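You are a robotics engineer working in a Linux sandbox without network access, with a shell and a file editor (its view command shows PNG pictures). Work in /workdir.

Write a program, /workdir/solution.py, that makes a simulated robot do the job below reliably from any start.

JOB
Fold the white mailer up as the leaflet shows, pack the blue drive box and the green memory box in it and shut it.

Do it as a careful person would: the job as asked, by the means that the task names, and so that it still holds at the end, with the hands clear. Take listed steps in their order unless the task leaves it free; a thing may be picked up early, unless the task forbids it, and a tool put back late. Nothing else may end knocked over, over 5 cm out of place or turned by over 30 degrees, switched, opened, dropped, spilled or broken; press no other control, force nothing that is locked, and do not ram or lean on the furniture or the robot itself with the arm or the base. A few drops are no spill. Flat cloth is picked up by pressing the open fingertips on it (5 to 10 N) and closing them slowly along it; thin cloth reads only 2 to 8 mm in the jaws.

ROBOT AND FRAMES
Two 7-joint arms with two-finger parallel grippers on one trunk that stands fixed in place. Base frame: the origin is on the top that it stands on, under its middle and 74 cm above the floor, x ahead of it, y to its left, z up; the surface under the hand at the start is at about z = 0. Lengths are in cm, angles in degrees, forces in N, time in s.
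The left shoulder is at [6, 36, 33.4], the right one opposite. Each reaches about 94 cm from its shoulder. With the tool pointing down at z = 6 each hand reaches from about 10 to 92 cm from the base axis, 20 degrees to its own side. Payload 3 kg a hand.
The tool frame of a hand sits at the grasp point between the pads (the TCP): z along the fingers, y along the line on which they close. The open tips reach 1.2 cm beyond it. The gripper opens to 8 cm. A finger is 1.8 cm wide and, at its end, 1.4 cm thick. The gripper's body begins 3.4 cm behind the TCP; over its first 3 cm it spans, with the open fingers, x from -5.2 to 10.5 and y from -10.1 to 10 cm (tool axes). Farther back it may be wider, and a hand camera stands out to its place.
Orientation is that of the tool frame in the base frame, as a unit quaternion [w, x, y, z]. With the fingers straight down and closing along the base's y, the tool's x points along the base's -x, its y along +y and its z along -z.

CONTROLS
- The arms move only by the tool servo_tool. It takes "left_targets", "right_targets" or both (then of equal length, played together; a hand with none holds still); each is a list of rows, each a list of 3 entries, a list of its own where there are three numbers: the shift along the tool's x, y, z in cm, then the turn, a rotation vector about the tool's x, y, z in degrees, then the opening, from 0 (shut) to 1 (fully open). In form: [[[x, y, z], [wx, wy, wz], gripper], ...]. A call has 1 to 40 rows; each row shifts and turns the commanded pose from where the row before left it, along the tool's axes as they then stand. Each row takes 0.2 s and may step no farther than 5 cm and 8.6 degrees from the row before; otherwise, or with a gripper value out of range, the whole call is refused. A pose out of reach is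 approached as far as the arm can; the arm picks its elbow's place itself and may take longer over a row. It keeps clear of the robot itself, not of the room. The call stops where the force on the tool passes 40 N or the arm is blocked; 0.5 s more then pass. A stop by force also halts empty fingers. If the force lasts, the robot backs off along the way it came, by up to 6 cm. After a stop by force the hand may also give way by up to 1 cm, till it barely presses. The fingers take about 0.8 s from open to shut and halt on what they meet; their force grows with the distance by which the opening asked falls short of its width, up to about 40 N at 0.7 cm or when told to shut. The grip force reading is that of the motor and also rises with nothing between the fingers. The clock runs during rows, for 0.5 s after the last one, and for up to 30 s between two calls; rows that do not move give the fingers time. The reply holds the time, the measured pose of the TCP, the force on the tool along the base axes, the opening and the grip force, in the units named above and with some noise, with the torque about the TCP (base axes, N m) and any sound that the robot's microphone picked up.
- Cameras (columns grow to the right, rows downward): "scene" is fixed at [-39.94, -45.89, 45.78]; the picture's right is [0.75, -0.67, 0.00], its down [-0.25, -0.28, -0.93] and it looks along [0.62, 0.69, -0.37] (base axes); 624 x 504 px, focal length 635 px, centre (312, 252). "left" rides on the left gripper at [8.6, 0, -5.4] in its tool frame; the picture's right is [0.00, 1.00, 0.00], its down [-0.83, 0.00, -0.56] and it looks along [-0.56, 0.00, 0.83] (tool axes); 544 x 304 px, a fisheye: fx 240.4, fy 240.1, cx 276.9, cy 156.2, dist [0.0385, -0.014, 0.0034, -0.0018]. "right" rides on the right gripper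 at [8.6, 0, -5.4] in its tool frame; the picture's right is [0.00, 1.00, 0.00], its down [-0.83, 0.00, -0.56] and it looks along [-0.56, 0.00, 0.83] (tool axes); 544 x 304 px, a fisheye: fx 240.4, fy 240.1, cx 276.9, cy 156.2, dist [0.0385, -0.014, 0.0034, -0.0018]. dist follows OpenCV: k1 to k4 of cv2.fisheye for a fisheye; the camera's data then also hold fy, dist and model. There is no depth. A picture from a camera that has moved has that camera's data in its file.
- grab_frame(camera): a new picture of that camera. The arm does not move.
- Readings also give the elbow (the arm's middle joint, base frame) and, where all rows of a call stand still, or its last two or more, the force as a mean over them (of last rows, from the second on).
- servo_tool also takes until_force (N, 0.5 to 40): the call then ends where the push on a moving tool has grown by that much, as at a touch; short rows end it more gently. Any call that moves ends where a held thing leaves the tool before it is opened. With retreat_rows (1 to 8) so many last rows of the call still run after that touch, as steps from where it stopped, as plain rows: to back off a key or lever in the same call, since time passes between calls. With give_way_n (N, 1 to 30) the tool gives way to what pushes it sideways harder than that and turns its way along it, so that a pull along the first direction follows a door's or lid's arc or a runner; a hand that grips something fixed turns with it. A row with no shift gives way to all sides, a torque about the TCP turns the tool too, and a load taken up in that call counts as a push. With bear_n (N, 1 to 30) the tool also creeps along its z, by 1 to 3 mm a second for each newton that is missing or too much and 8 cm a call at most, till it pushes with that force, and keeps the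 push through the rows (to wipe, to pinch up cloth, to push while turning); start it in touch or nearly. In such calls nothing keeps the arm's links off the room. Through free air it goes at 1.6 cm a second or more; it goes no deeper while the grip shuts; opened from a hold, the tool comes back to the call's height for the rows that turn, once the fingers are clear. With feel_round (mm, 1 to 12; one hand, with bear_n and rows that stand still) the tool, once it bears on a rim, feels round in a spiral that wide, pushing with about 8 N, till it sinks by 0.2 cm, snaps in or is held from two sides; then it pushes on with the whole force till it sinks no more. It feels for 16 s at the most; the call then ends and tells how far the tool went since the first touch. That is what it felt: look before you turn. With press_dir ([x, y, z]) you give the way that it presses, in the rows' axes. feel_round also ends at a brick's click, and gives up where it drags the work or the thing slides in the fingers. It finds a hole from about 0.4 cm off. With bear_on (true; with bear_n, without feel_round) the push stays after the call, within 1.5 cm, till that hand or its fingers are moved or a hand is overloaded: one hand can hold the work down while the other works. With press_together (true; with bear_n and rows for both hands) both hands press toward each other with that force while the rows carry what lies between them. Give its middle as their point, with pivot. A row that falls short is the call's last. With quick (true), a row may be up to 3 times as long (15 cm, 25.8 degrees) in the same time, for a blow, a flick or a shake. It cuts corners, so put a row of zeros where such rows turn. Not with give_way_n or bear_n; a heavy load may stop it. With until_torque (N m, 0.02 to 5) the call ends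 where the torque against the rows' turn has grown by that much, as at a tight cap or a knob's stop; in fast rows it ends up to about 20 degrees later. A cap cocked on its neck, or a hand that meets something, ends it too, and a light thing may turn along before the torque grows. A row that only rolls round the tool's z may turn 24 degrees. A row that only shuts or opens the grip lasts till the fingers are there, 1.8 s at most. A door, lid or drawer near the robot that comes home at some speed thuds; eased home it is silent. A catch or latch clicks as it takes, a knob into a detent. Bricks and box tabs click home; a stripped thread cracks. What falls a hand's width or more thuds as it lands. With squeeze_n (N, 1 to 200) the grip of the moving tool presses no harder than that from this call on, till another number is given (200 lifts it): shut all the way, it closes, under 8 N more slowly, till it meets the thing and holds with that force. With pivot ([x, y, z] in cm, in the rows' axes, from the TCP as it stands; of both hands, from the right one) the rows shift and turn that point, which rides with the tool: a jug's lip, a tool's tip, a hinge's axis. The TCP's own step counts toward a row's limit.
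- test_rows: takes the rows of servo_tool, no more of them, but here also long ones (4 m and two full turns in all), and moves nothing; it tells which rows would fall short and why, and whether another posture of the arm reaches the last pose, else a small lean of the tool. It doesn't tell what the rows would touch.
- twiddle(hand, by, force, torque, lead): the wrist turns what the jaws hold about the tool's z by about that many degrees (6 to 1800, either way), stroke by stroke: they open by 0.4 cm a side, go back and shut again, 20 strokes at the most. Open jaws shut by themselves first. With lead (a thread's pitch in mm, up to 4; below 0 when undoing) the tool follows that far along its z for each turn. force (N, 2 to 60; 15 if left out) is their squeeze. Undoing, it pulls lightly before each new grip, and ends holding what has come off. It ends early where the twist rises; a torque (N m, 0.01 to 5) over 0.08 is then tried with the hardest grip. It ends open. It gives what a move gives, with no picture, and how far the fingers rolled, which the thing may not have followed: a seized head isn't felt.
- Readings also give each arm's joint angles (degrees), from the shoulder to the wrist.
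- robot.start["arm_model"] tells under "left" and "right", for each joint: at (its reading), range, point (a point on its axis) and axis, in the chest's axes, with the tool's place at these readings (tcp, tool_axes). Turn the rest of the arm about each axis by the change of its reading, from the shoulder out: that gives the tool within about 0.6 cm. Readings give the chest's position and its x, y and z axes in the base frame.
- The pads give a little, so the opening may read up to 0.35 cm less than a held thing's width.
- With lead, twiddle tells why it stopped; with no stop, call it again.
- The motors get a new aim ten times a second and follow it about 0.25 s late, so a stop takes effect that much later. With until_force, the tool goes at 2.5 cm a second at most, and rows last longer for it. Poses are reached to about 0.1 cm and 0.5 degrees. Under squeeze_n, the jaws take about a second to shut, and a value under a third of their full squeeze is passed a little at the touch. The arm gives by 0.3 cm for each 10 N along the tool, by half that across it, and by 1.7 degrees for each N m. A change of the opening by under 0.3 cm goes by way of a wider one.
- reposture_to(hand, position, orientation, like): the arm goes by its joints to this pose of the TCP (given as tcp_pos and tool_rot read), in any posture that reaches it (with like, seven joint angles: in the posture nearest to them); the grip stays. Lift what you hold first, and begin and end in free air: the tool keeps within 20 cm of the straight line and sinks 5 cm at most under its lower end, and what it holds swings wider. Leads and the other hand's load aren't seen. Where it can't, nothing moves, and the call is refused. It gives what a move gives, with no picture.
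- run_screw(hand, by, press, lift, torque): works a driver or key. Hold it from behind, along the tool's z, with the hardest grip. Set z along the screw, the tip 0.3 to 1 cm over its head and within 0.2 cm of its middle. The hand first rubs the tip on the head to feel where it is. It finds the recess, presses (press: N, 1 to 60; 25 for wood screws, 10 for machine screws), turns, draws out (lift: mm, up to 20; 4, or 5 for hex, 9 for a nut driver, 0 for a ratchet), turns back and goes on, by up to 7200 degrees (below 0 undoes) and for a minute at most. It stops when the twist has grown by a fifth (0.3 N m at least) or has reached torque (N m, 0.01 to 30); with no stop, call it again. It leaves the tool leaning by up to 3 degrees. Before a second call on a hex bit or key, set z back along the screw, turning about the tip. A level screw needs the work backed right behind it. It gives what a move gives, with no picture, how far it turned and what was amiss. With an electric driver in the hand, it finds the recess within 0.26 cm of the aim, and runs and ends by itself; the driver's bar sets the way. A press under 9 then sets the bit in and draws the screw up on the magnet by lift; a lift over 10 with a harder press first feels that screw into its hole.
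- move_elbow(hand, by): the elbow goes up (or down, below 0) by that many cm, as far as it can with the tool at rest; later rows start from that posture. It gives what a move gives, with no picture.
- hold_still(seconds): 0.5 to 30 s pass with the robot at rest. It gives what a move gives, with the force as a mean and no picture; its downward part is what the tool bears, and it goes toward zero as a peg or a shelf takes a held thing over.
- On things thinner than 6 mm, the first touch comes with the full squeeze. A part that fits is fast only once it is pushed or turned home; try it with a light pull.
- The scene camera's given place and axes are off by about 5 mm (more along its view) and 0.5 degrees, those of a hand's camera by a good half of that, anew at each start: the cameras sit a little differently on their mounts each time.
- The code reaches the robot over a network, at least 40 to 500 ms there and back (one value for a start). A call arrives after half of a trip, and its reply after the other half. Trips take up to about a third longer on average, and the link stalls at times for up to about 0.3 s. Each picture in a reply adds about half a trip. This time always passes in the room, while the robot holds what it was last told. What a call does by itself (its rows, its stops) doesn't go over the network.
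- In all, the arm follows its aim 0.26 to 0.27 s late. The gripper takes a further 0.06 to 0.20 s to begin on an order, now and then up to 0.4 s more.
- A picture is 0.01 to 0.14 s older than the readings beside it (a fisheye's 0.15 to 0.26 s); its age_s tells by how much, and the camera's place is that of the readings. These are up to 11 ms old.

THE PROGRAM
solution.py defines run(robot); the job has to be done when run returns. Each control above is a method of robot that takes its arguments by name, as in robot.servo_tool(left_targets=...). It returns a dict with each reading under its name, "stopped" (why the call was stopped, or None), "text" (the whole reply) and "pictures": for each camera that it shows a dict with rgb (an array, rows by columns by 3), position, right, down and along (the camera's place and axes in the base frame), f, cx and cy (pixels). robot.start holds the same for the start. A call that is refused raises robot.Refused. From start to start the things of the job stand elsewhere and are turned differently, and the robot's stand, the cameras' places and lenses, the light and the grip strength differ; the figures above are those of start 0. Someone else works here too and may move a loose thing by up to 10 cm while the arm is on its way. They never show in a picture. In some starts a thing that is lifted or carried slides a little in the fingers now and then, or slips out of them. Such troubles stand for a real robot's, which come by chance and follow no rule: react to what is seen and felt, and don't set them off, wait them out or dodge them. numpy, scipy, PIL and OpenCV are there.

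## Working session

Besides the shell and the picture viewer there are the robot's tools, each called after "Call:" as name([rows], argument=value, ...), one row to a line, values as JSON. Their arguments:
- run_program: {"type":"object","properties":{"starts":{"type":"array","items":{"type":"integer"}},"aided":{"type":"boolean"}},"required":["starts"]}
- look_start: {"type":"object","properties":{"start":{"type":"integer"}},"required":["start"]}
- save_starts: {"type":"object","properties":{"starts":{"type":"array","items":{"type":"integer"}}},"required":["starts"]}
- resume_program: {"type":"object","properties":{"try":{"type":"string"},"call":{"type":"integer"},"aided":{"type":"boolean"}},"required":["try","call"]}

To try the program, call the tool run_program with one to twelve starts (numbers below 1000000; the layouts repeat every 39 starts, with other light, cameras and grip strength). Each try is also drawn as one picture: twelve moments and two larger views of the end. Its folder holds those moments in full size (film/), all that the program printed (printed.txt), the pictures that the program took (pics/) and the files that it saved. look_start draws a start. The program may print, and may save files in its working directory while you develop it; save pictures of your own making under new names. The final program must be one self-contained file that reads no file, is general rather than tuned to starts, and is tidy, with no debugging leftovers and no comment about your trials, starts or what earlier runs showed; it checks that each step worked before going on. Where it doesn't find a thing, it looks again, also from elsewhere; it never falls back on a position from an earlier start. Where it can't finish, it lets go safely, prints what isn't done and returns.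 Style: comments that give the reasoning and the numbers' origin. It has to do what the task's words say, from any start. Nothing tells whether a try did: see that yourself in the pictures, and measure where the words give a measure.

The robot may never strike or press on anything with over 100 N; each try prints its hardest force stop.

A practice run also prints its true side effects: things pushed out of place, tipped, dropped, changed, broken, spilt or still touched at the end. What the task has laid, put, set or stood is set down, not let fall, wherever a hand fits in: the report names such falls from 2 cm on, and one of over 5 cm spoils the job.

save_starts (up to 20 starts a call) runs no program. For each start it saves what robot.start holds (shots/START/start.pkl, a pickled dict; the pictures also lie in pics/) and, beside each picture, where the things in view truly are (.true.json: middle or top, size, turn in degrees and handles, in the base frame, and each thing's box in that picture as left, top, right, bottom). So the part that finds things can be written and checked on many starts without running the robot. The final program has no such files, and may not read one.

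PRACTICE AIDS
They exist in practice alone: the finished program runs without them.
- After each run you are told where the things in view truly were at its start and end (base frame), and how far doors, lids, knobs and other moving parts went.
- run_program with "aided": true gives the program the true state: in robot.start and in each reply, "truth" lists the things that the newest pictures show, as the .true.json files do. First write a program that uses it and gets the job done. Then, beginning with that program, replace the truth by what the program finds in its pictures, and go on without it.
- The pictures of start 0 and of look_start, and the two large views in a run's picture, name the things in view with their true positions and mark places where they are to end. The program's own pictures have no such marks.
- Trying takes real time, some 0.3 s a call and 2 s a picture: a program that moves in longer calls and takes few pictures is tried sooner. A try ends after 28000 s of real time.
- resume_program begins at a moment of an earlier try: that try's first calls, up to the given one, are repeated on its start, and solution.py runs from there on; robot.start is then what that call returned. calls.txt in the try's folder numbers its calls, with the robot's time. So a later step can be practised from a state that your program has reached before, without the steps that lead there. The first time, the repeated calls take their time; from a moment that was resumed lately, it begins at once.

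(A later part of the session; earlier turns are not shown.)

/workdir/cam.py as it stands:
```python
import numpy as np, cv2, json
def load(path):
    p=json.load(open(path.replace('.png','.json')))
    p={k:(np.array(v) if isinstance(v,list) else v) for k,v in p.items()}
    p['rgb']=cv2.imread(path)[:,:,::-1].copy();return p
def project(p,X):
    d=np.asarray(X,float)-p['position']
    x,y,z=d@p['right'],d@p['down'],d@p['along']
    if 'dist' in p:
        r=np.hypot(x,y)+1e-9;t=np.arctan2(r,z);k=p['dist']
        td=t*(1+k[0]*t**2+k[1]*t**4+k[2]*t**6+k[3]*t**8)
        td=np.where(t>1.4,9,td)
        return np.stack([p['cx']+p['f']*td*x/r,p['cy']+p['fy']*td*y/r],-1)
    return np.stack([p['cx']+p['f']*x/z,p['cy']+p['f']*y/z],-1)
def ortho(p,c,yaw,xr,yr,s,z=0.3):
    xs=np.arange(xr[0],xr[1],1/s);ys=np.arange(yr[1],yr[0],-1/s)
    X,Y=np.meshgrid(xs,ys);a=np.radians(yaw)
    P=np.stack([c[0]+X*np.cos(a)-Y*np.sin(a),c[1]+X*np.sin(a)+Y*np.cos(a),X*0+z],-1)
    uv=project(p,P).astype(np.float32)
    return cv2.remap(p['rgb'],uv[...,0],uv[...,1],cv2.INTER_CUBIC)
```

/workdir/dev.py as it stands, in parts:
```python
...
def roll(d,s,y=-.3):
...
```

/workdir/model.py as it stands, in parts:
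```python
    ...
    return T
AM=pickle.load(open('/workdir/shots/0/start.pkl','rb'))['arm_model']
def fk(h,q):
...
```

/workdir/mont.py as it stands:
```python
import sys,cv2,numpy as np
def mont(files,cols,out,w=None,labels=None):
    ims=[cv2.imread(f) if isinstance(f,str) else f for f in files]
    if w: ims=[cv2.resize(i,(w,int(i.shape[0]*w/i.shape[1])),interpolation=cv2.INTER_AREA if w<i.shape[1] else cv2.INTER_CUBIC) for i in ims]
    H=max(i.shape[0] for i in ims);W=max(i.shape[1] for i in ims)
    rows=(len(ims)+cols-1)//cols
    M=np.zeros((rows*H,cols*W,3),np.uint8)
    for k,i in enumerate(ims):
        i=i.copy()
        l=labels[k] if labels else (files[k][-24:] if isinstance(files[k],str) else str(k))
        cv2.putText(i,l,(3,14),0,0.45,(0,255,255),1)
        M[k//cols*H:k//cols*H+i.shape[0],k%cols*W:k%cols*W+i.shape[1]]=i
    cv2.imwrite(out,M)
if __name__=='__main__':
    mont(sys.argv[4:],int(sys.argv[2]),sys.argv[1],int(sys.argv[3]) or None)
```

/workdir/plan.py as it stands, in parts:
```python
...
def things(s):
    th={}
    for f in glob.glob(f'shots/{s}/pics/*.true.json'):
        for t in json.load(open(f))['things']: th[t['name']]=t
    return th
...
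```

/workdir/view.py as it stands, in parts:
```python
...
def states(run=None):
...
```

View /tmp/m.png

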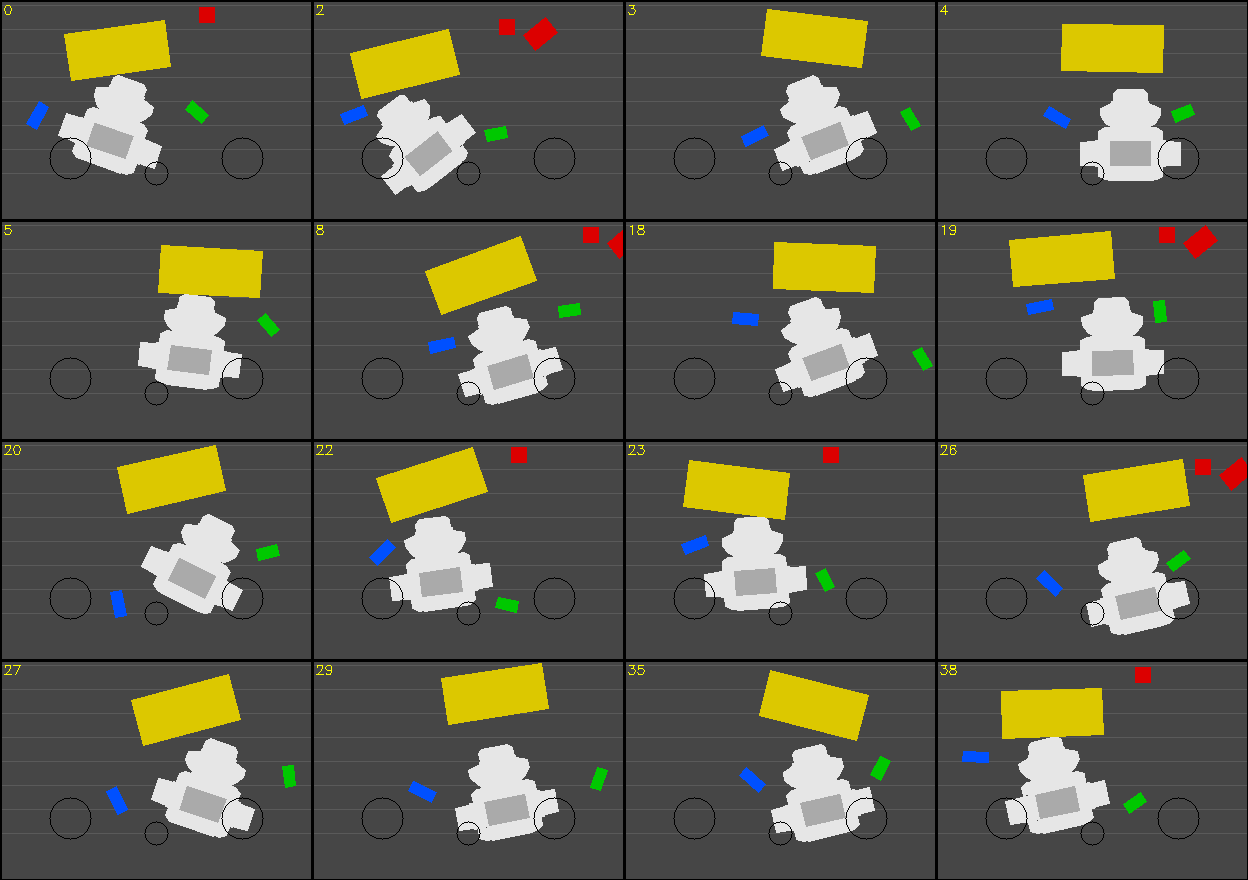

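```bash
mkdir -p /workdir/src; cd /workdir; cat > src/a_head.py <<'E'
"""Fold the white mailer, pack the blue and the green box in it and shut it.

Lengths are in cm, angles in degrees, forces in N.  A pose is a 4 x 4 matrix.
"""
import cv2
import numpy as np
from scipy.optimize import least_squares
from scipy.spatial import cKDTree
from scipy.spatial.transform import Rotation

HANDS = ("left", "right")
SIDE = {"left": 1, "right": -1}  # sign of base y on that arm's side
OTHER = {"left": "right", "right": "left"}


class Unfinished(Exception):
    """A step failed and its retries are used up."""


# ---------------------------------------------------------------- geometry

def vec(*values):
    return np.array(values, float)


def cos(angle):
    return np.cos(np.radians(angle))


def sin(angle):
    return np.sin(np.radians(angle))


def atan2(y, x):
    return np.degrees(np.arctan2(y, x))


def acos(value):
    return np.degrees(np.arccos(np.clip(value, -1, 1)))


def wrap(angle, period=360):
    return (angle + period / 2) % period - period / 2


def norm(v):
    return np.sqrt(dot(v, v))


def dot(a, b):
    return np.sum(np.multiply(a, b), axis=-1)


def unit(v):
    return v / (norm(v)[..., None] + 1e-12)


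def shift(x, y, z):
    pose = np.eye(4)
    pose[:3, 3] = x, y, z
    return pose


def turn(rotation_vector):
    pose = np.eye(4)
    pose[:3, :3] = cv2.Rodrigues(np.radians(vec(*rotation_vector)))[0]
    return pose


def rx(angle):
    return turn((angle, 0, 0))


def ry(angle):
    return turn((0, angle, 0))


def rz(angle):
    return turn((0, 0, angle))


def on_table(x, y, yaw):
    return shift(x, y, 0) @ rz(yaw)


def inverse(pose):
    return np.linalg.inv(pose)


def apply(pose, points):
    return np.asarray(points, float) @ pose[:3, :3].T + pose[:3, 3]


def step_between(a, b):
    """Shift and rotation vector that lead from pose a to pose b, in a's axes."""
    rotation = Rotation.from_matrix(a[:3, :3].T @ b[:3, :3])
    return (b[:3, 3] - a[:3, 3]) @ a[:3, :3], rotation.as_rotvec(degrees=True)


def line(a, b, stride, swing):
    """Poses after a up to b, at most `stride` cm and `swing` degrees apart."""
    move, rotation = step_between(a, b)
    count = int(np.ceil(max(norm(move) / stride, norm(rotation) / swing, 1)))
    return [a @ shift(*move * k / count) @ turn(rotation * k / count) for k in range(1, count + 1)]


E
cat > src/b_arm.py <<'E'
# ---------------------------------------------------------------- the arms
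# Link lengths and joint ranges are those of robot.start["arm_model"].  The left arm's
# readings mirror the right arm's, so one chain serves both.

SHOULDER = vec(6, -36, 33.4)
UPPER_ARM, FOREARM, ELBOW_OFFSET, WRIST_OFFSET, HAND_LENGTH = 31.6, 38.4, 8.25, 8.8, 20.7
JOINT_LOW = vec(-164, -99, -164, 6, -164, -33, -209)
JOINT_HIGH = vec(164, 99, 164, 174, 164, 179, 119)
MIRROR = {"left": vec(1, -1, 1), "right": vec(1, 1, 1)}


def swung(v, axis, angle):
    """v, at right angles to the axis, turned about it."""
    return v * cos(angle)[..., None] + np.cross(axis, v) * sin(angle)[..., None]


def angle_about(axis, a, b):
    return atan2(dot(np.cross(a, b), axis), dot(a, b))


def chain(hand, joints):
    """For postures (n, 7): the tool's poses, a point on each joint's axis, and the axes."""
    q = np.atleast_2d(joints).T
    axes = [np.tile(vec(0, 1, 0), (q.shape[1], 1)), np.tile(vec(0, 0, 1), (q.shape[1], 1))]
    # Each axis is the last but one, turned about the last; joint 6 counts the same way as 4.
    for angle in q:
        axes.append(swung(axes[-2], axes[-1], angle))
    tool_y, axes = axes[-1], np.stack(axes[1:-1], 1)
    z3, z4, z5, z6, z7 = axes[:, 2], axes[:, 3], axes[:, 4], axes[:, 5], axes[:, 6]
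    shoulder = SHOULDER + 0 * z3
    elbow = shoulder + UPPER_ARM * z3 + ELBOW_OFFSET * np.cross(z4, z3)
    wrist = elbow + FOREARM * z5 - ELBOW_OFFSET * np.cross(z4, z5)
    flange = wrist + WRIST_OFFSET * np.cross(z7, z6)
    mirror = MIRROR[hand]
    poses = np.tile(np.eye(4), (len(z3), 1, 1))
    columns = np.cross(tool_y, z7), tool_y * mirror[1], z7, flange + HAND_LENGTH * z7
    poses[:, :3] = np.stack(columns, -1) * mirror[:, None]
    points = np.stack([shoulder, shoulder, shoulder, elbow, wrist, wrist, flange], 1)
    return poses, points * mirror, axes * mirror


def postures(hand, pose, spacing=4):
    """All postures within the joints' ranges that give this pose, sampled along joint 7."""
    mirror = MIRROR[hand]
    x, y, z, tcp = pose[:3].T * mirror
    y = y * mirror[1]
    q7 = np.repeat(np.arange(JOINT_LOW[6], JOINT_HIGH[6], spacing), 4)
    wrist_branch = np.resize([1, 1, -1, -1], len(q7))
    shoulder_branch = np.resize([1, -1], len(q7))
    offset = np.outer(sin(q7), y) - np.outer(cos(q7), x)
    z6 = np.outer(sin(q7), x) + np.outer(cos(q7), y)
    reach = tcp - HAND_LENGTH * z - WRIST_OFFSET * offset - SHOULDER
    span, toward = norm(reach), unit(reach)
    # The triangle shoulder, elbow, wrist fixes joint 4 and the forearm's angle to its base line.
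    upper, fore = np.hypot(UPPER_ARM, ELBOW_OFFSET), np.hypot(FOREARM, ELBOW_OFFSET)
    q4 = (180 + atan2(ELBOW_OFFSET, UPPER_ARM) + atan2(ELBOW_OFFSET, FOREARM)
          - acos((upper ** 2 + fore ** 2 - span ** 2) / (2 * upper * fore)))
    slant = acos((fore ** 2 + span ** 2 - upper ** 2) / (2 * fore * span))
    slant += atan2(ELBOW_OFFSET, FOREARM)
    ratio = cos(slant) / np.hypot(toward @ z, dot(toward, offset))
    q6 = wrap(atan2(dot(toward, offset), toward @ z) + wrist_branch * acos(ratio))
    z5 = np.outer(cos(q6), z) + sin(q6)[:, None] * offset
    z4 = unit(np.cross(toward, z5))
    z3 = swung(z5, z4, -q4)
    q1 = atan2(z3[:, 1] * shoulder_branch, z3[:, 0] * shoulder_branch)
    z2 = np.stack([-sin(q1), cos(q1), 0 * q1], 1)
    q = np.stack([q1, shoulder_branch * acos(z3[:, 2]), angle_about(z3, z2, z4), q4,
                  angle_about(z5, z4, z6), q6, q7], 1)
    return q[(np.abs(ratio) < 1) & np.all((q > JOINT_LOW) & (q < JOINT_HIGH), 1)]


def follow(hand, joints, poses):
    """How postures (n, 7) go along tool poses with the least joint motion, as the servo does."""
    q, track = np.array(joints, float), []
    for pose in poses:
        for _ in range(2):
            now, points, axes = chain(hand, q)
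            axes = axes * MIRROR[hand][1]
            twist = np.cross(now[:, :3, :3], pose[:3, :3], axisa=1, axisb=0).sum(1) / 2
            error = np.concatenate([(pose[:3, 3] - now[:, :3, 3]) / 20, twist], 1)
            jacobian = np.concatenate([np.cross(axes, now[:, None, :3, 3] - points) / 20, axes], 2)
            gram = jacobian.transpose(0, 2, 1) @ jacobian + 1e-4 * np.eye(6)
            q = q + np.degrees(jacobian @ np.linalg.solve(gram, error[..., None]))[..., 0]
        track.append(q)
    return np.stack(track, 1)


E
cat > /tmp/t.py <<'E'
import sys;sys.path.insert(0,'/workdir')
exec(open('/workdir/src/a_head.py').read()+open('/workdir/src/b_arm.py').read())
import pickle,glob
np.set_printoptions(precision=1,suppress=True,linewidth=200)
def load(run):
    f=open(run+'/states.pkl','rb');o=[]
    while 1:
        try:o.append(pickle.load(f))
        except EOFError: return o
def P(r,h):
    T=np.eye(4);T[:3,:3]=Rotation.from_quat(np.roll(r[h+'_tool_rot'],-1)).as_matrix();T[:3,3]=r[h+'_tcp_pos'];return T
E=[];n=0
for run in sorted(glob.glob('/workdir/runs/0[56]*')):
    try:S=load(run)
    except: continue
    for a,b in zip(S,S[1:]):
        for h in HANDS:
            q=vec(*a[h+'_joint angles']);q2=vec(*b[h+'_joint angles']);T=P(a,h)
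            m,r=step_between(chain(h,q)[0][0],T);Q=postures(h,chain(h,q)[0][0],.5)
            E.append((norm(m),norm(r),np.abs(Q-q).max(1).min() if len(Q) else 99))
            T2=chain(h,q2)[0][0];m,r=step_between(T,T2)
            if norm(m)>3 and 'posture' not in b['text'] and np.abs(q2-q).max()<70:
                t=follow(h,[q],line(T,T2,1,3))[0,-1];n+=1
                if n%4==0: print(run[-11:-8],h[0],round(norm(m)),round(norm(r)),q,q2-q,t-q2)
print(np.percentile(E,[50,90,99],axis=0))
E
python /tmp/t.py | sed 's/  */ /g' | tail -50
```

```text
050 r 3 1 [ 33.4 0.2 18.4 167. 3.3 20.6 -43.5] [-0.3 8.3 -2.7 -0.7 -7.9 -7.4 4.6] [ 0.4 -0. -0.3 0. 0.2 -0. -0.2]
050 r 8 5 [ 27. 10.6 16. 168.3 0.8 12.4 -50.5] [-0.9 3. 10.1 -7.5 6.1 1.2 3.3] [ 1.7 -0.2 -1.3 -0. 1.7 0.1 -1.2]
050 r 6 0 [-27. 17.6 63.4 163.6 -63.3 5.7 5.6] [ 21.1 13.5 -24.5 -11.4 -40.1 2.1 33.7] [ 5. -1.7 -4.3 -0.6 -0.8 -2.7 2.2]
050 l 4 4 [ 52.4 5.9 2.3 165.5 7.6 16.3 -40.6] [ -5.8 5.1 3.5 0.6 11.2 -2.8 -13.8] [-0.7 0. 0.6 0. -0.5 -0. 0.4]
050 r 17 12 [-39.4 30.3 73. 161.6 -79.8 18. 16.2] [-15. 3.6 2.4 -9.6 16.1 18.8 -32. ] [-0.1 0.3 0.1 -0. -0.3 0.2 0.2]
050 l 12 91 [ 44.7 -0.8 5. 163.7 -31. 13.4 -98.4] [-9. 6.2 -5.7 -6.4 31.6 4.2 45. ] [ 1.5 0. -1.4 -0. 0.4 0. -0.3]
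050 r 4 0 [ 29.8 19. 4.2 146.5 -11.5 20.3 -47.5] [-3.5 -1.5 -1.6 4. -1.3 -2.9 -3.6] [ 0.3 -0. -0.2 0. 0.2 -0. -0.2]
050 r 6 5 [ 26.9 21.7 10.5 143.7 -7.7 17.6 -48.1] [-2.1 -9. -0.5 3.4 -2.8 8.3 0.2] [ 1.6 -0.1 -1.5 0. 0.8 -0.1 -0.6]
050 r 6 1 [ 1.7 14. 39. 153.9 9. 8.8 -61.5] [ 11.8 11.5 -13.4 -2.7 -6.1 -9.4 3.2] [-0. 0. -0. 0. -0.1 -0. 0.1]
050 l 5 1 [ 31.2 22.6 1.1 147.9 -12.7 15.6 -43. ] [-0.6 -6.5 3.6 -0.3 2.8 6.5 -0.5] [ 0.3 -0. -0.3 0. 0.2 -0. -0.2]
050 l 9 6 [ 27.9 13.1 9.2 146.1 -9.5 26.9 -42.6] [ -1.8 -10.6 3.5 19. 7. -14.3 -4.3] [ 0.4 -0. -0.4 0. 0.1 -0. -0.1]
050 l 14 6 [ 21.7 -3.2 6.6 169.3 -7.7 19.4 -52.6] [ 5.1 8.4 3.8 -19.1 5.3 5.7 3.8] [-0.4 0. 0.3 -0. -0.1 0. 0.1]
050 r 3 0 [ 10.1 31.9 19.5 119.2 10.3 71.3 -158.4] [ 0.4 4.1 -0.6 -1. -1. -2.9 -0.1] [ 0.2 -0. -0.2 -0. 0.1 0. -0.1]
053 l 8 0 [ -80.5 -18.4 127.4 165.5 78.2 14.8 -207.5] [ 45.2 -0.7 -43. 0.5 -26.9 9.8 29.6] [ 0.1 0.2 -0.2 0. -0.3 -0.2 0.2]
054 l 8 0 [ 35.4 6.9 -6.3 165.4 -34.7 17.1 -114.5] [ 3.7 -8.9 7.3 -3.9 16.6 12.9 -6.6] [ 0.2 0. -0.2 -0. -0. 0. 0. ]
055 l 9 1 [ 7.2 -7.9 35.6 162.1 -7.8 33. -128.8] [ -9.6 16.4 -7.1 1.9 -38.1 -12.6 21.4] [ 1.7 -0.2 -1.5 0.1 0.6 -0.2 -0.4]
055 l 8 0 [ 21.6 20. 17.2 153.2 -36.6 9.1 -103.9] [-19.5 -17.7 27. 4.7 33.1 10.8 -24.7] [ 1.4 -0.1 -1.4 0. 0.2 -0. -0.2]
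056 l 8 0 [ -2.1 9. 27.9 163.8 -46.7 20.3 -106.8] [ 4.6 -12.5 11.1 -1.9 34. 9.6 -18.4] [-1.1 -0.1 1.2 0. 0.2 -0. -0.1]
057 l 10 6 [ 3.3 5.5 41.2 157.4 -10. 18.6 -124.2] [ -3.7 -16. -3.3 1.5 14.4 14.2 -20.5] [-0.3 -0. 0.3 -0. 0.1 0. -0.1]
057 r 13 0 [ 19.6 15.8 -0.2 161.4 -47.6 12.6 -115.4] [ 2.2 -21.7 16.6 0.5 37.9 19.9 -20.6] [-1. -0. 1.1 0. 0.2 -0. -0.2]
057 r 4 0 [ 24.6 8.5 18. 158.2 -11.9 14.2 -128.1] [ 6.4 8.7 -8.1 -3.1 -10. -5.5 8.3] [-0.1 0. 0.1 -0. -0.1 0. 0.1]
058 l 5 0 [ 9.4 11.6 31. 146.7 0.3 26. -47.9] [ 4.4 8.8 -5.8 -1.3 -8. -6.9 5.3] [-0. 0. 0. -0. -0. 0. 0.]
058 r 10 4 [ 20.3 -5.8 17.7 161.8 -8.3 32.5 -136.9] [-11. 13.5 -5.9 2.6 -39.6 -14.7 23.1] [ 3.8 -0.1 -3.6 0.1 1.1 -0.4 -0.8]
058 r 8 1 [ 28.5 17.8 10. 156.7 -23.5 6.4 -120.8] [-12.4 -17.6 18.1 3.3 23.5 13.8 -16.9] [ 0.8 -0. -0.7 0. 0. -0. -0. ]
060 r 4 0 [ 41. 18.4 6.6 134.3 4.4 31.9 -48.5] [ 0.3 5.3 0.1 -0.1 -0.5 -5.3 0.5] [ 0.3 -0. -0.2 -0. 0.2 0. -0.2]
060 r 32 6 [106.1 -9.1 -42.5 162.9 -30.2 23.8 1.6] [-54.2 -43.1 -5.1 7.2 -12.6 35.3 -48.2] [ 6.4 -5.9 -6.6 -0.9 -6.8 5.6 5.2]
062 l 10 34 [-14.6 1. 29.1 172.2 -13.7 21.8 -6. ] [ -8.2 9.4 -13.4 -8.3 1.2 -0.5 11.1] [-1.3 0.1 1.1 -0. -0.7 0.1 0.5]
063 l 6 0 [-51.5 -17.4 117.9 150.7 38.1 25.8 32.1] [-15.3 -9.9 18.4 -4.4 18. -3.1 -13.4] [-0.8 0.4 0.7 0.1 -0.7 -0.4 0.5]
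063 r 4 0 [ 113.1 -28.2 -126.5 169.4 4.9 12.8 47.1] [-20.7 5.8 22.3 2.4 3.3 8.1 0.4] [-0. -0. -0. 0. -0.1 -0. 0.1]
063 r 10 0 [ 133. 23.9 -122. 168.1 40.6 31.7 -27.5] [-47.2 6.7 56.2 -3.3 46.1 -4.1 -35.5] [ 31.1 -44.3 -74.1 1.7 -158.7 -18.2 111. ]
067 l 25 0 [ 25.3 -25.6 -0.1 154.6 0. 51.2 -64.6] [37.5 -1.1 1.5 2.1 0.8 -1.2 38.1] [-20.3 -1.9 20.9 -0.3 12.7 1.2 -9.8]
067 r 14 20 [ 16.5 -18.6 -0.3 153.6 -0.4 44.9 -73.4] [ 57.5 -3.1 -45.5 3.4 1.7 -5.6 1.6] [-42.2 6.3 45. -0.9 22.8 3.2 -16.7]
068 r 11 0 [ 92.3 -91.9 -113.4 154.1 146.5 -21.7 -82.3] [ 15.4 -7.2 1.4 -20.2 2.8 -3.2 -3.6] [-0.7 -1.3 1. 0.6 -4. -0.6 4.2]
068 l 10 0 [ 97.1 -96.2 -121. 150.4 139.8 -16.9 -83.2] [ 9.4 -2.7 8.8 -15.7 10.2 -6.8 -3.2] [-1. -1.9 1.5 0.9 -6.2 -0.9 6.5]
069 l 11 0 [ 34.4 -32.7 -27.2 165.8 -20.4 45.9 -64.3] [ -9.1 7.2 27.2 -11.3 20.2 5.5 -0.2] [ 19.3 -1.4 -19.5 -0.2 -11. 0.8 8.6]
069 l 4 0 [ 89. 2.5 -39.4 168.5 -60.3 -4. 19.7] [ 15.1 18.1 -13.7 -4.1 -3.2 -15.5 8.1] [ 2.6 1.9 -2.7 -0.9 -3.7 -1.6 4.2]
069 r 4 0 [130.7 7.7 -72.5 159.8 128.8 1.7 -71.8] [-68.2 -13.6 59.8 -2.2 27. -11.2 -38.3] [ 123.2 51.9 -127.9 66.6 -218.9 20.3 246. ]
[[0. 0.1 0.3]
 [0.1 0.2 2.3]
 [0.1 0.2 6.4]]
```

```bash
cd /workdir; cat > src/c_card.py <<'E'
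# ---------------------------------------------------------------- the mailer
# Mailer frame: origin under the middle of the bottom, x to the right, y toward the lid.
# The outlines are those of the flat blank, measured on rectified pictures.  Panels at the
# two sides are keyed (name, side), with side +1 for right and -1 for left.

CARD = 0.3  # thickness; the creases lie in its middle


class Panel:
    def __init__(self, parent, crease, axis, outline):
        self.parent, self.crease, self.axis = parent, vec(*crease, CARD / 2), vec(*axis)
        self.outline = np.array([(x, y, CARD / 2) for x, y in outline])
        grid = np.mgrid[-21:21.1:1.0, -11:27.1:1.0].reshape(2, -1).T
        contour = self.outline[:, :2].astype(np.float32)
        inside = [(x, y, CARD / 2) for x, y in grid if cv2.pointPolygonTest(contour, (x, y), 0) > 0]
        self.points = np.array([*self.outline, *inside])


def rectangle(x0, x1, y0, y1):
    return [(x0, y0), (x1, y0), (x1, y1), (x0, y1)]


def blank():
    panels = {
        "bottom": Panel(None, (0, 0), (0, 0, 0), rectangle(-8.83, 8.83, -5.4, 5.4)),
        "front": Panel("bottom", (0, -5.4), (-1, 0, 0), rectangle(-8.5, 8.5, -11.22, -5.4)),
        "back": Panel("bottom", (0, 5.4), (1, 0, 0), rectangle(-8.5, 8.5, 5.4, 11.3)),
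        "lid": Panel("back", (0, 11.3), (1, 0, 0), rectangle(-7.7, 7.7, 11.3, 21.75)),
        "tuck": Panel("lid", (0, 21.75), (1, 0, 0), [(-7.15, 21.75), (7.15, 21.75), (7.15, 25.3),
                                                     (5.5, 26.95), (-5.5, 26.95), (-7.15, 25.3)]),
    }
    ear = [(8.5, 5.65), (13.35, 5.65), (13.35, 9.35), (10.9, 10.85), (8.5, 10.95)]
    wing = [(7.7, 11.45), (9, 11.8), (10.3, 12.7), (12.55, 15.8), (12.55, 19.1), (7.7, 20.8)]
    for side in (1, -1):
        for name, parent, outline in (
                ("front ear", "front", [(x, -y) for x, y in ear]),
                ("back ear", "back", ear),
                ("wing", "lid", wing),
                ("outer", "bottom", rectangle(8.83, 14.73, -5.45, 5.45)),
                ("top", ("outer", side), rectangle(14.73, 15.4, -5.05, 5.05)),
                ("inner", ("top", side), [(15.4, -5.05), (21, -4.75), (21, 4.75), (15.4, 5.05)])):
            outline = [(side * x, y) for x, y in outline]
            panels[name, side] = Panel(parent, outline[0], (0, -side, 0), outline)
    return panels


PANELS = blank()


def panel_poses(frame, angles):
    """Where each panel is, for the mailer's frame and the angles of its creases."""
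    poses = {None: frame}
    for name, panel in PANELS.items():
        fold = turn(panel.axis * angles.get(name, 0))
        fold[:3, 3] = panel.crease - fold[:3, :3] @ panel.crease
        poses[name] = poses[panel.parent] @ fold
    return poses


def card_points(frame, angles):
    poses = panel_poses(frame, angles)
    return np.concatenate([apply(poses[name], panel.points) for name, panel in PANELS.items()])


E
cat > src/d_plan.py <<'E'
# ---------------------------------------------------------------- keeping clear
# The robot is modelled by balls (x, y, z, radius).  Sizes come from the stated size of the
# gripper and from pictures of the links.

HAND_BALLS = np.array(
    [(0, y, z, r) for y in np.linspace(-7.8, 7.8, 7) for z, r in ((-5.6, 2.4), (-8.5, 2.9))]
    + [(0, 6.3, -12.5, 2.7), (0, -6.3, -12.5, 2.7), (0, 0, -12.7, 4.5), (0, 0, -16.7, 4.5),
       (0, 0, -20.7, 4.6), (0, 0, -24.3, 4.6), (-3.5, 0, -6, 2.2), (6, 0, -8, 1.2),
       (9.1, 0, -6.4, 2.1)])
POST_BALLS = np.array(
    [(0, 0, 1.5, 5.3), (0, 0, 6, 3.6)] + [(x, 0, 9.5, 2.3) for x in (-8, -4, 0, 2.7, 5.3)]
    + [(-0.18 * (z - 9), 0, z, 2.3) for z in range(12, 80, 4)])
PEDESTAL = np.array([(6, -36, 3, 9), (-2, -36, 3, 9), (6, -36, 11, 6.5), (6, -36, 16, 6),
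                     (6, -36, 21, 6), (6, -36, 27, 6), (6, -36, 33.4, 6)])
FIXED_BALLS = np.concatenate([POST_BALLS, PEDESTAL, PEDESTAL * vec(1, -1, 1, 1)])


def hand_balls(poses, opening=None, load=()):
    """Balls of the hand at poses (n, 4, 4); with an opening, those of the fingers too."""
    balls = [*HAND_BALLS, *load]
    if opening is not None:
        for s in (1, -1):
            balls += [(0, s * (opening / 2 + 0.67), 0.3, 1), (0, s * (opening / 2 + 1.5), -2, 1.3)]
    balls = np.array(balls)
    centres = balls[:, :3] @ poses[:, :3, :3].transpose(0, 2, 1) + poses[:, None, :3, 3]
    return np.concatenate([centres, 0 * centres[..., :1] + balls[:, 3:]], -1)


def arm_balls(hand, joints):
    """Tool poses, balls from shoulder to elbow, and balls from there to the wrist."""
    poses, points, axes = chain(hand, joints)
    shoulder, elbow, wrist, flange = (points[:, k] for k in (0, 3, 4, 6))
    z2, z3, z4, z5 = (axes[:, k] for k in (1, 2, 3, 4))
    bulge = SIDE[hand] * axes[:, 5]  # either forearm passes its wrist on the right
    upper = ([(shoulder + d * z2, 5.6) for d in (-7.5, 7.5)]
             + [(shoulder + d * z3, 5.9) for d in (7, 13, 19, 25)]
             + [(elbow + d * z4, 5.5) for d in (-6, 0, 6)]
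             + [(wrist - d * z5, 5.6) for d in (31, 23)])
    lower = [(wrist - d * z5 + b * bulge, r) for d, b, r in (
        (18, 5.2, 4.2), (13.5, 8, 3.2), (9, 8.8, 3.2), (5, 9.5, 3.4), (0, 8.2, 5), (0, 3.5, 5),
        (0, -0.5, 5))] + [((wrist + flange) / 2, 4.7)]
    return poses, *(np.stack([np.insert(centre, 3, radius, 1) for centre, radius in part], 1)
                    for part in (upper, lower))


def gap(balls, others):
    """Least distance from each set of balls (n, k, 4) to the balls `others` (.., m, 4)."""
    a, b = balls[..., :3], others[..., :3]
    square = dot(a, a)[..., None] + dot(b, b)[..., None, :] - 2 * a @ np.swapaxes(b, -1, -2)
    return (np.sqrt(np.abs(square)) - balls[..., 3:] - others[..., None, :, 3]).min((-1, -2))


def whole_arm(hand, joints, opening=0, load=()):
    poses, upper, lower = arm_balls(hand, joints)
    return np.concatenate([upper, lower, hand_balls(poses, opening, load)], 1)


class Room:
    """What an arm has to keep clear of: fixed things, the work and the other arm."""

    def __init__(self, fixed, work, other_arm):
        self.fixed, self.work, self.other_arm = fixed, cKDTree(work), other_arm.reshape(-1, 4)

    @staticmethod
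    def distance(tree, balls):
        near = tree.query(balls[..., :3], distance_upper_bound=10)[0]
        return (np.minimum(near, 10) - balls[..., 3]).min(-1)

    def clearance(self, hand, joints, opening=None, load=()):
        """Free space round postures (n, 7).  Without an opening the hand is at work: its
        distance to the table and the card is then set by the stroke, and not judged here."""
        poses, upper, lower = arm_balls(hand, joints)
        moving = np.concatenate([lower, hand_balls(poses, opening, load)], 1)
        whole = np.concatenate([upper, moving], 1)
        off_work = whole if opening is not None else np.concatenate([upper, lower], 1)
        return np.min([gap(moving, FIXED_BALLS), gap(moving, upper[:, :4]), gap(upper, POST_BALLS),
                       gap(whole, self.other_arm), self.distance(self.fixed, whole),
                       self.distance(self.work, off_work),
                       (off_work[..., 2] - off_work[..., 3]).min(1)], 0)


def joint_room(joints):
    """Distance to the joints' ends, weighed like cm of clearance."""
    room = np.minimum(joints - JOINT_LOW, JOINT_HIGH - joints) / vec(8, 5, 8, 2, 8, 4, 6)
    return room.min(-1)


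def rated_tracks(hand, room, poses):
    """Ways for the arm to go along the poses, best first, with their ratings."""
    path = [poses[0]]
    for pose in poses[1:]:
        move, rotation = step_between(path[-1], pose)
        if norm(move) > 1 or norm(rotation) > 4:
            path += line(path[-1], pose, 2.5, 10)
    starts = postures(hand, poses[0], 6)
    if len(starts):
        starts = starts[room.clearance(hand, starts) > -1]
    if not len(starts):
        return np.zeros((0, len(path), 7)), np.zeros(0)
    tracks = follow(hand, starts, path)
    # Large joint steps mark a pass close to a singular posture, where the servo may flip.
    jerk = np.abs(np.diff(tracks, axis=1, prepend=tracks[:, :1])).max((1, 2))
    ease = np.minimum(joint_room(tracks).min(1), (50 - jerk) / 8)
    keep = np.argsort(-ease)[:40]
    tracks, ease = tracks[keep], ease[keep]
    clear = room.clearance(hand, tracks.reshape(-1, 7)).reshape(len(tracks), -1).min(1)
    # Beyond 3 cm more room is worth nothing; then the plainest posture wins.
    oddness = np.abs(tracks[..., [2, 4]]).mean((1, 2)) / 90
    ratings = np.minimum(np.minimum(ease, clear), 3) - 0.5 * oddness
    order = np.argsort(-ratings)
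    return tracks[order], ratings[order]


E
cat > search.py <<'E'
import sys,glob,time;sys.path.insert(0,'/workdir')
for f in 'a_head b_arm c_card d_plan'.split(): exec(open(f'/workdir/src/{f}.py').read())
from plan import things
np.set_printoptions(precision=1,suppress=True,linewidth=200)
FA=(0,2,3,4,5,8,18,19,20,22,23,26,27,29,35,38)
def leafpts(s):
    t=things(s).get('mailer leaflet')
    if not t: return np.zeros((0,3))
    g=np.array([(x,-9.65+z*.51,z) for x in np.linspace(-21,21,22) for z in np.linspace(0,26.5,15)])
    return apply(on_table(*t['centre'][:2],t['yaw']),g)
LEAF=np.concatenate([leafpts(s) for s in range(39)]);FIX=cKDTree(LEAF)
DOWN=ry(180)
def att(s,psi=0,lean=0,pitch=0): return rx(pitch)@ry(s*lean)@rz((180 if s>0 else 0)+s*psi)@DOWN
def at(p,R,tip=(0,0,1.22)): return shift(*p)@R@shift(*-vec(*tip))
FAR=np.array([[0,0,500,1.]])
def rate(M,angs,paths,full=False):
    """paths: {hand:[poses in M]}"""
    pts=np.concatenate([card_points(M,a) for a in angs]);c=FIX.query(pts,distance_upper_bound=5)[0].min()
    up=pts[pts[:,2]>.6]
    if len(up): c=min(c,gap(np.insert(up,3,0,1),FIXED_BALLS))
    if c<1.3: return -9
    T={};P={h:[M@p for p in v] for h,v in paths.items()}
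    for h in P:
        o=hand_balls(np.array(P[OTHER[h]][-1:])) if OTHER[h] in P else FAR
        T[h]=rated_tracks(h,Room(FIX,pts,o if h==list(P)[0] else FAR),P[h])
        if not len(T[h][1]) or T[h][1][0]<-1: return -5
    if len(P)==1: return T[h][1][0]
    w,h=list(P);best=(-9,)
    H=whole_arm(h,T[h][0][:20,-1])
    for t,r in zip(T[w][0][:10],T[w][1]):
        if r<best[0]: break
        g=gap(H,whole_arm(w,t).reshape(-1,4));sc=np.minimum(np.minimum(g,T[h][1][:20]),r);k=sc.argmax()
        if sc[k]>best[0]: best=(sc[k],round(r,1),t[0],round(T[h][1][k],1),T[h][0][k,-1],round(g[k],1),round(c,1))
    return best if full else best[0]
def search(name,angs,paths,xs,ys,yaws,top=4):
    t=time.time();R=sorted([(round(float(rate(on_table(x,y,a),angs,paths)),1),x,y,a) for x in xs for y in ys for a in yaws],reverse=True)
    print(name,f'{time.time()-t:.0f}s',R[:top*2]);
    if len(paths)>1 and R[0][0]>-5: print('   ',*rate(on_table(*R[0][1:]),angs,paths,True))
    return R
def ear_paths(y,hy,w='right',s=1,hl=12):
    R=att(s,0,-5,8 if y>0 else 3);R0=att(s,0,0,8 if y>0 else 3);H=att(-s,0,hl,1)
    return {w:[at((12*s,y,5),R),at((15*s,y,0),R),at((12*s,y,4),R),at((7*s,y,2.3),R0),at((9*s,y,6.5),R0)],OTHER[w]:[at((-5*s,hy,6),H),at((-5*s,hy,0),H)]}
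E
cat > /tmp/t.py <<'E'
from search import *
B=LEAF[(LEAF[:,0]<20)&(LEAF[:,2]<.1)]
for y in range(-50,51,10): print(y,B[abs(B[:,1]-y)<5][:,0].max(initial=-99).round(1),end='; ')
print()
search('back ear',[{},{('back ear',1):90}],ear_paths(7.6,7.6),range(4,20,3),range(-12,25,4),range(-120,-20,10))
E
PYTHONPATH=. python /tmp/t.py; python plan.py 1 6 7 9 10 11 12 13 14 15 16 17 21 24 25 28 30 31 32 33 34 36 37
```

```text
Traceback (most recent call last):
  File "/tmp/t.py", line 1, in <module>
    from search import *
  File "/workdir/search.py", line 2, in <module>
    for f in 'a_head b_arm c_card d_plan'.split(): exec(open(f'/workdir/src/{f}.py').read())
                                                   ~~~~^^^^^^^^^^^^^^^^^^^^^^^^^^^^^^^^^^^^^
  File "<string>", line 5, in <module>
ModuleNotFoundError: No module named 'cv2'
```

View /tmp/m.png

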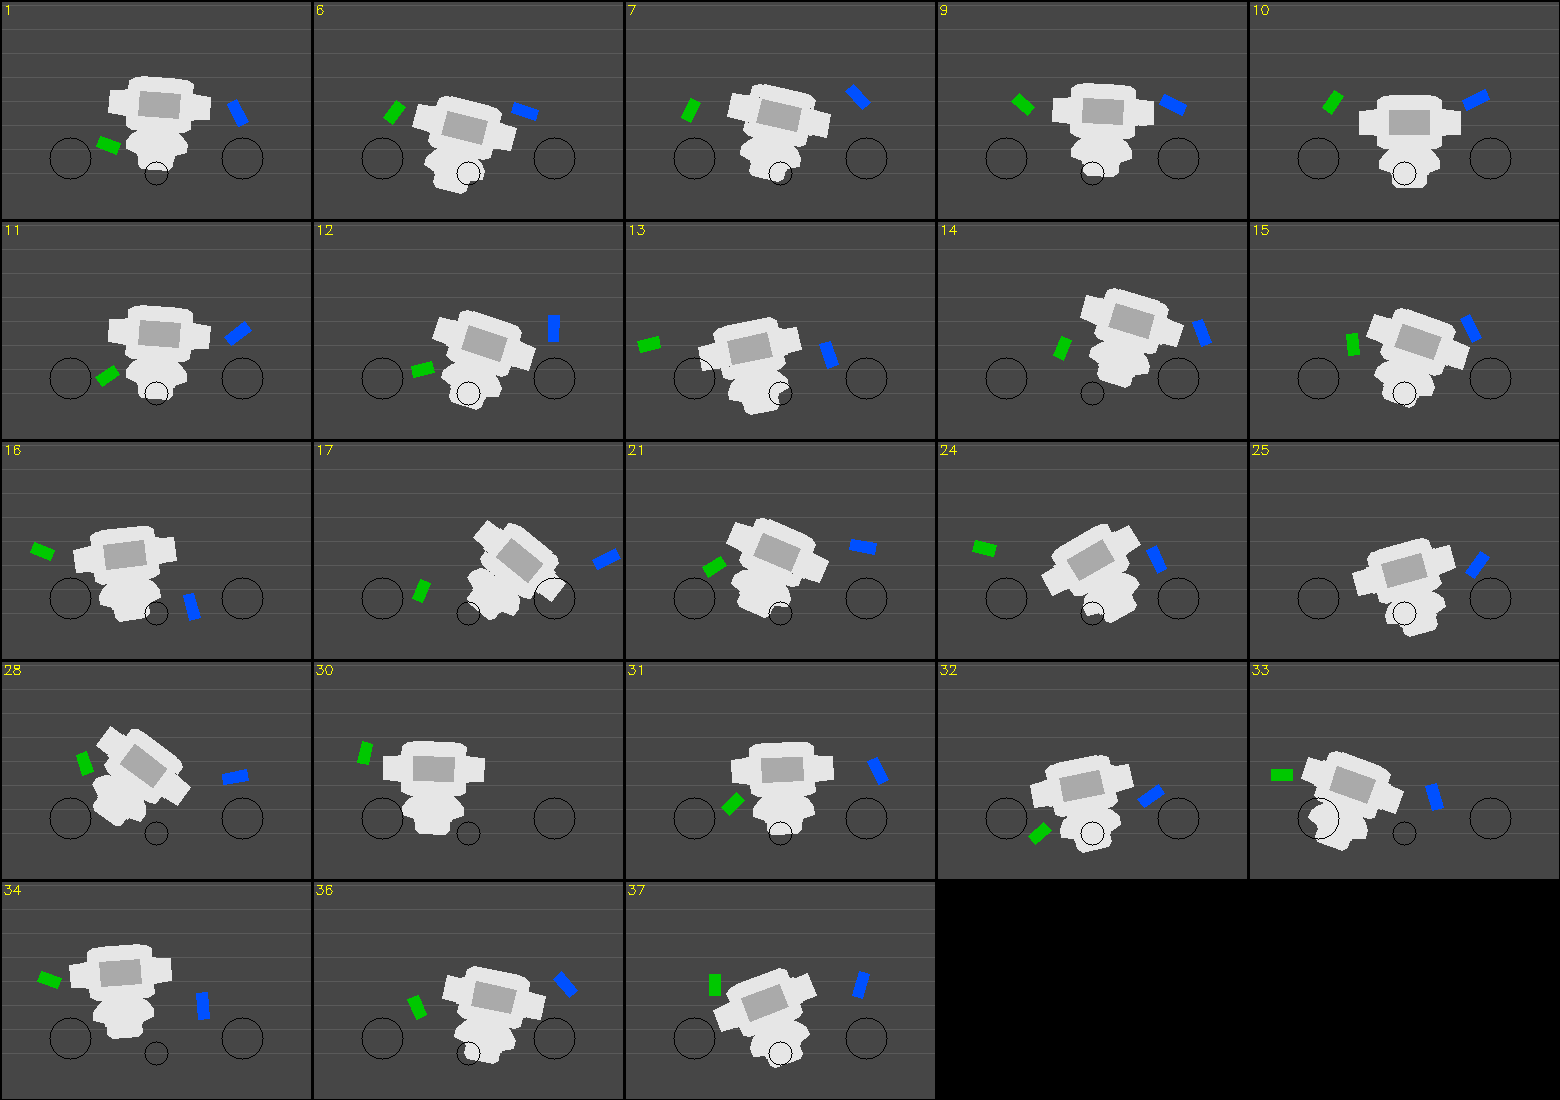

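```bash
cd /workdir; cat > t.py <<'E'
from search import *
search('back ear',[{},{('back ear',1):90}],ear_paths(7.6,7.6),range(4,20,3),range(-12,25,4),range(-120,-20,10))
E
python t.py; cat > t2.py <<'E'
from cam import *;from mont import mont
ims=[];S=[1,6,7,9,10,11,12,13,14,15,16,17,21,24,25,28,30,31,32,33,34,36,37]
for s in S:
    p=load(f'shots/{s}/pics/000_scene.png');o=ortho(p,(0,0),-90,(-70,70),(-30,55),2,0)[:,:,::-1].copy()
    for x in(-10,0,40): cv2.line(o,(0,(55-x)*2),(280,(55-x)*2),(0,0,255) if x==0 else (0,200,200))
    ims.append(o)
mont(ims,5,'/tmp/m.png',labels=list(map(str,S)))
E
python t2.py
```

```text
back ear 6s [(0.8, 4, 0, -90), (0.6, 10, -12, -70), (0.5, 10, -12, -60), (0.5, 7, 4, -40), (0.5, 7, 4, -50), (0.3, 7, 0, -100), (0.3, 4, 0, -80), (0.2, 7, 8, -30)]
    0.8401979715235763 0.9 [-26.9  30.7  85.2 171.4 -83.2  40.3  49. ] 0.8 [  42.    24.4   22.1  150.8 -139.2    6.2  110.3] 1.1 3.7
```

View /tmp/m.png

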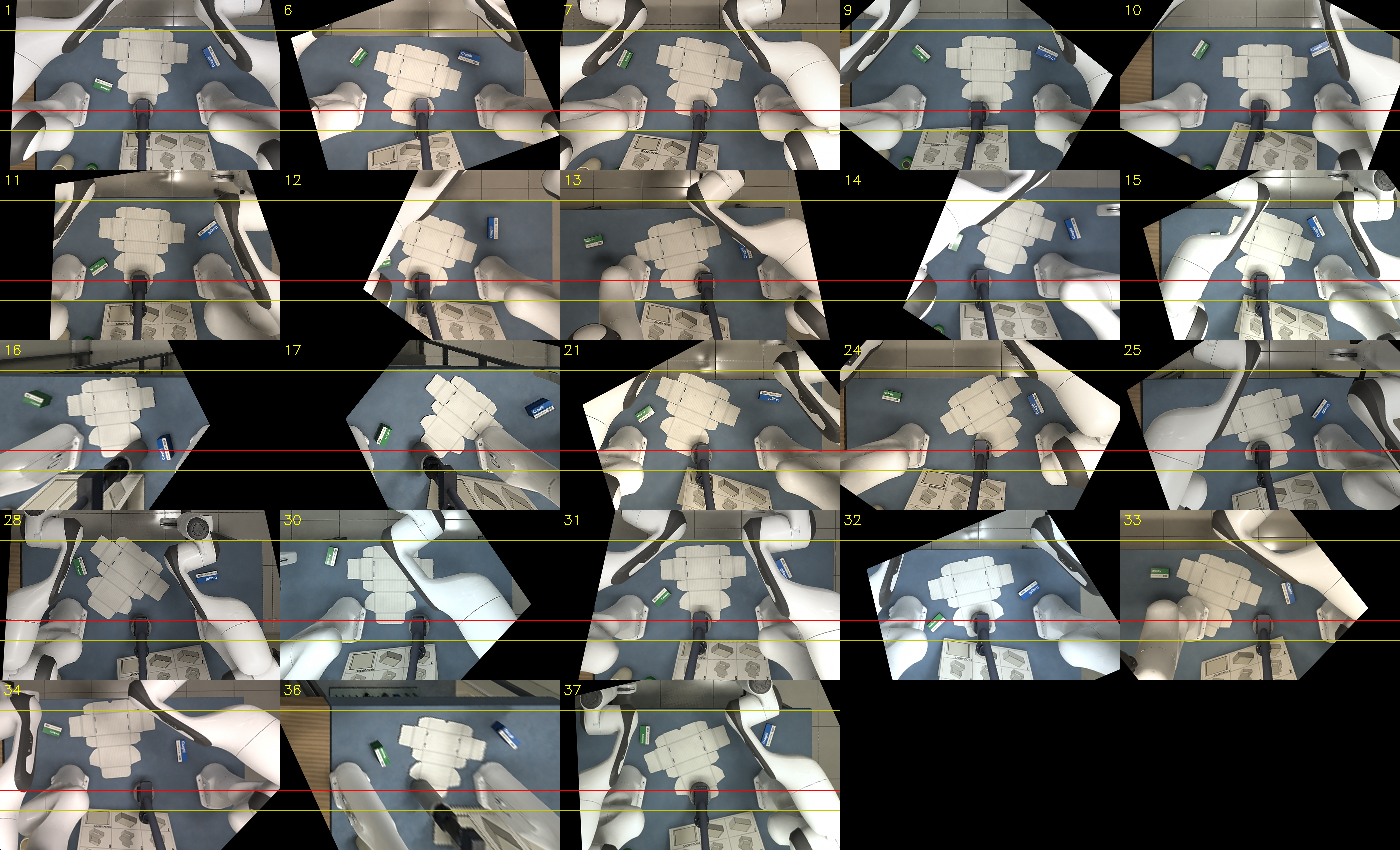

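```bash
cd /workdir; cat >> search.py <<'E'
def ear_paths(y,hy,w='right',s=1,hl=12,p=8,hp=1,hx=-5):
    R=att(s,0,-5,p);R0=att(s,0,0,p);H=att(-s,0,hl,hp)
    return {w:[at((12*s,y,5),R),at((15*s,y,0),R),at((12*s,y,4),R),at((7*s,y,2.3),R0),at((9*s,y,5.5),R0)],OTHER[w]:[at((hx*s,hy,4),H),at((hx*s,hy,0),H)]}
E
cat > t.py <<'E'
from search import *
E=[{},{('back ear',1):90}]
for p,hp in((-12,-12),(-18,-18),(-18,0)):
  for hl,hx in((4,-7),(12,-5)):
    search(f'A {p} {hp} {hl}',E,ear_paths(7.6,7.6,p=p,hp=hp,hl=hl,hx=hx),range(4,15,2),range(-9,13,3),range(-110,-30,10),2)
for p in (12,18):
    search(f'B {p}',E,ear_paths(7.6,7.6,'left',p=p,hp=p,hl=6,hx=-7),range(18,29,2),range(-9,10,3),range(50,120,10),2)
print(rate(on_table(33,0,90),E,ear_paths(7.6,7.6,'left')))
E
python t.py
```

```text
A -12 -12 4 6s [(2.5, 6, 0, -70), (2.5, 6, 0, -80), (2.2, 6, 0, -90), (2.1, 10, 3, -40)]
    2.4516871198331742 2.8 [ 41.7   3.9  24.3 165.5   8.9  23.1 -53. ] 2.5 [   9.7   32.3   36.4  158.3 -117.9    6.8   90.6] 3.4 2.2
A -12 -12 12 6s [(1.9, 6, 0, -90), (1.6, 4, 0, -90), (1.5, 6, 0, -80), (1.5, 4, 0, -80)]
    1.8852475042900934 2.0 [-38.   41.8  76.9 168.8 -70.1  39.5  19. ] 1.9 [ 36.7  26.2  18.5 167.1 -30.6 -17.2  -5.8] 2.4 1.8
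A -18 -18 4 6s [(2.6, 6, 0, -70), (2.6, 6, 0, -80), (2.6, 6, 0, -90), (2.5, 6, 0, -60)]
    2.605764188576628 2.9 [ 40.5   5.6  23.7 162.3  13.3  29.8 -59. ] 2.6 [   2.2   37.3   37.1  158.1 -115.1    4.9   80.8] 3.4 2.2
A -18 -18 12 6s [(2.1, 6, 0, -80), (2.1, 6, 0, -90), (1.9, 8, 0, -100), (1.8, 4, 0, -70)]
    2.089792124587851 2.3 [ 59.7   2.4   7.2 166.8  26.3  27.6 -59. ] 2.1 [ 38.7  28.9  10.7 167.3 -45.4 -23.3  13. ] 2.4 1.6
A -18 0 4 6s [(2.5, 6, 0, -90), (2.0, 6, 0, -80), (1.9, 8, 0, -100), (1.9, 4, 0, -90)]
    2.4587469429121875 2.6 [-40.4  48.4  74.8 167.3 -67.3  43.8  13. ] 2.5 [ 80.   21.5 -24.1 160.5 -87.2  -9.5  53.6] 5.1 1.8
A -18 0 12 6s [(1.9, 8, 0, -100), (1.5, 4, 6, -40), (1.4, 6, 0, -90), (1.3, 4, 0, -100)]
    1.8959623003186914 1.9 [-49.7  60.7  73.3 169.3 -78.7  52.9  25. ] 2.6 [ 67.8  24.3  -6.6 165.4 -28.4 -21.5 -10.4] 2.7 1.3
B 12 2s [(1.9, 20, -3, 80), (1.7, 20, 0, 90), (1.3, 20, 3, 100), (1.3, 18, -3, 80)]
    1.8748681017406639 1.9 [109.9   1.4 -37.2 169.5  25.9  21.3 -53. ] 2.6 [  14.3   31.4   32.2  156.6 -117.3    3.3   81. ] 3.6 2.0
B 18 2s [(2.3, 20, -3, 80), (2.2, 20, 0, 90), (1.7, 18, 0, 90), (1.6, 18, -3, 80)]
    2.310677226357895 2.3 [ 73.5   2.3  -4.1 166.9  28.8  27.6 -59. ] 2.7 [   6.2   36.    32.1  158.2 -107.2    2.2   62.5] 4.5 2.0
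-9
```

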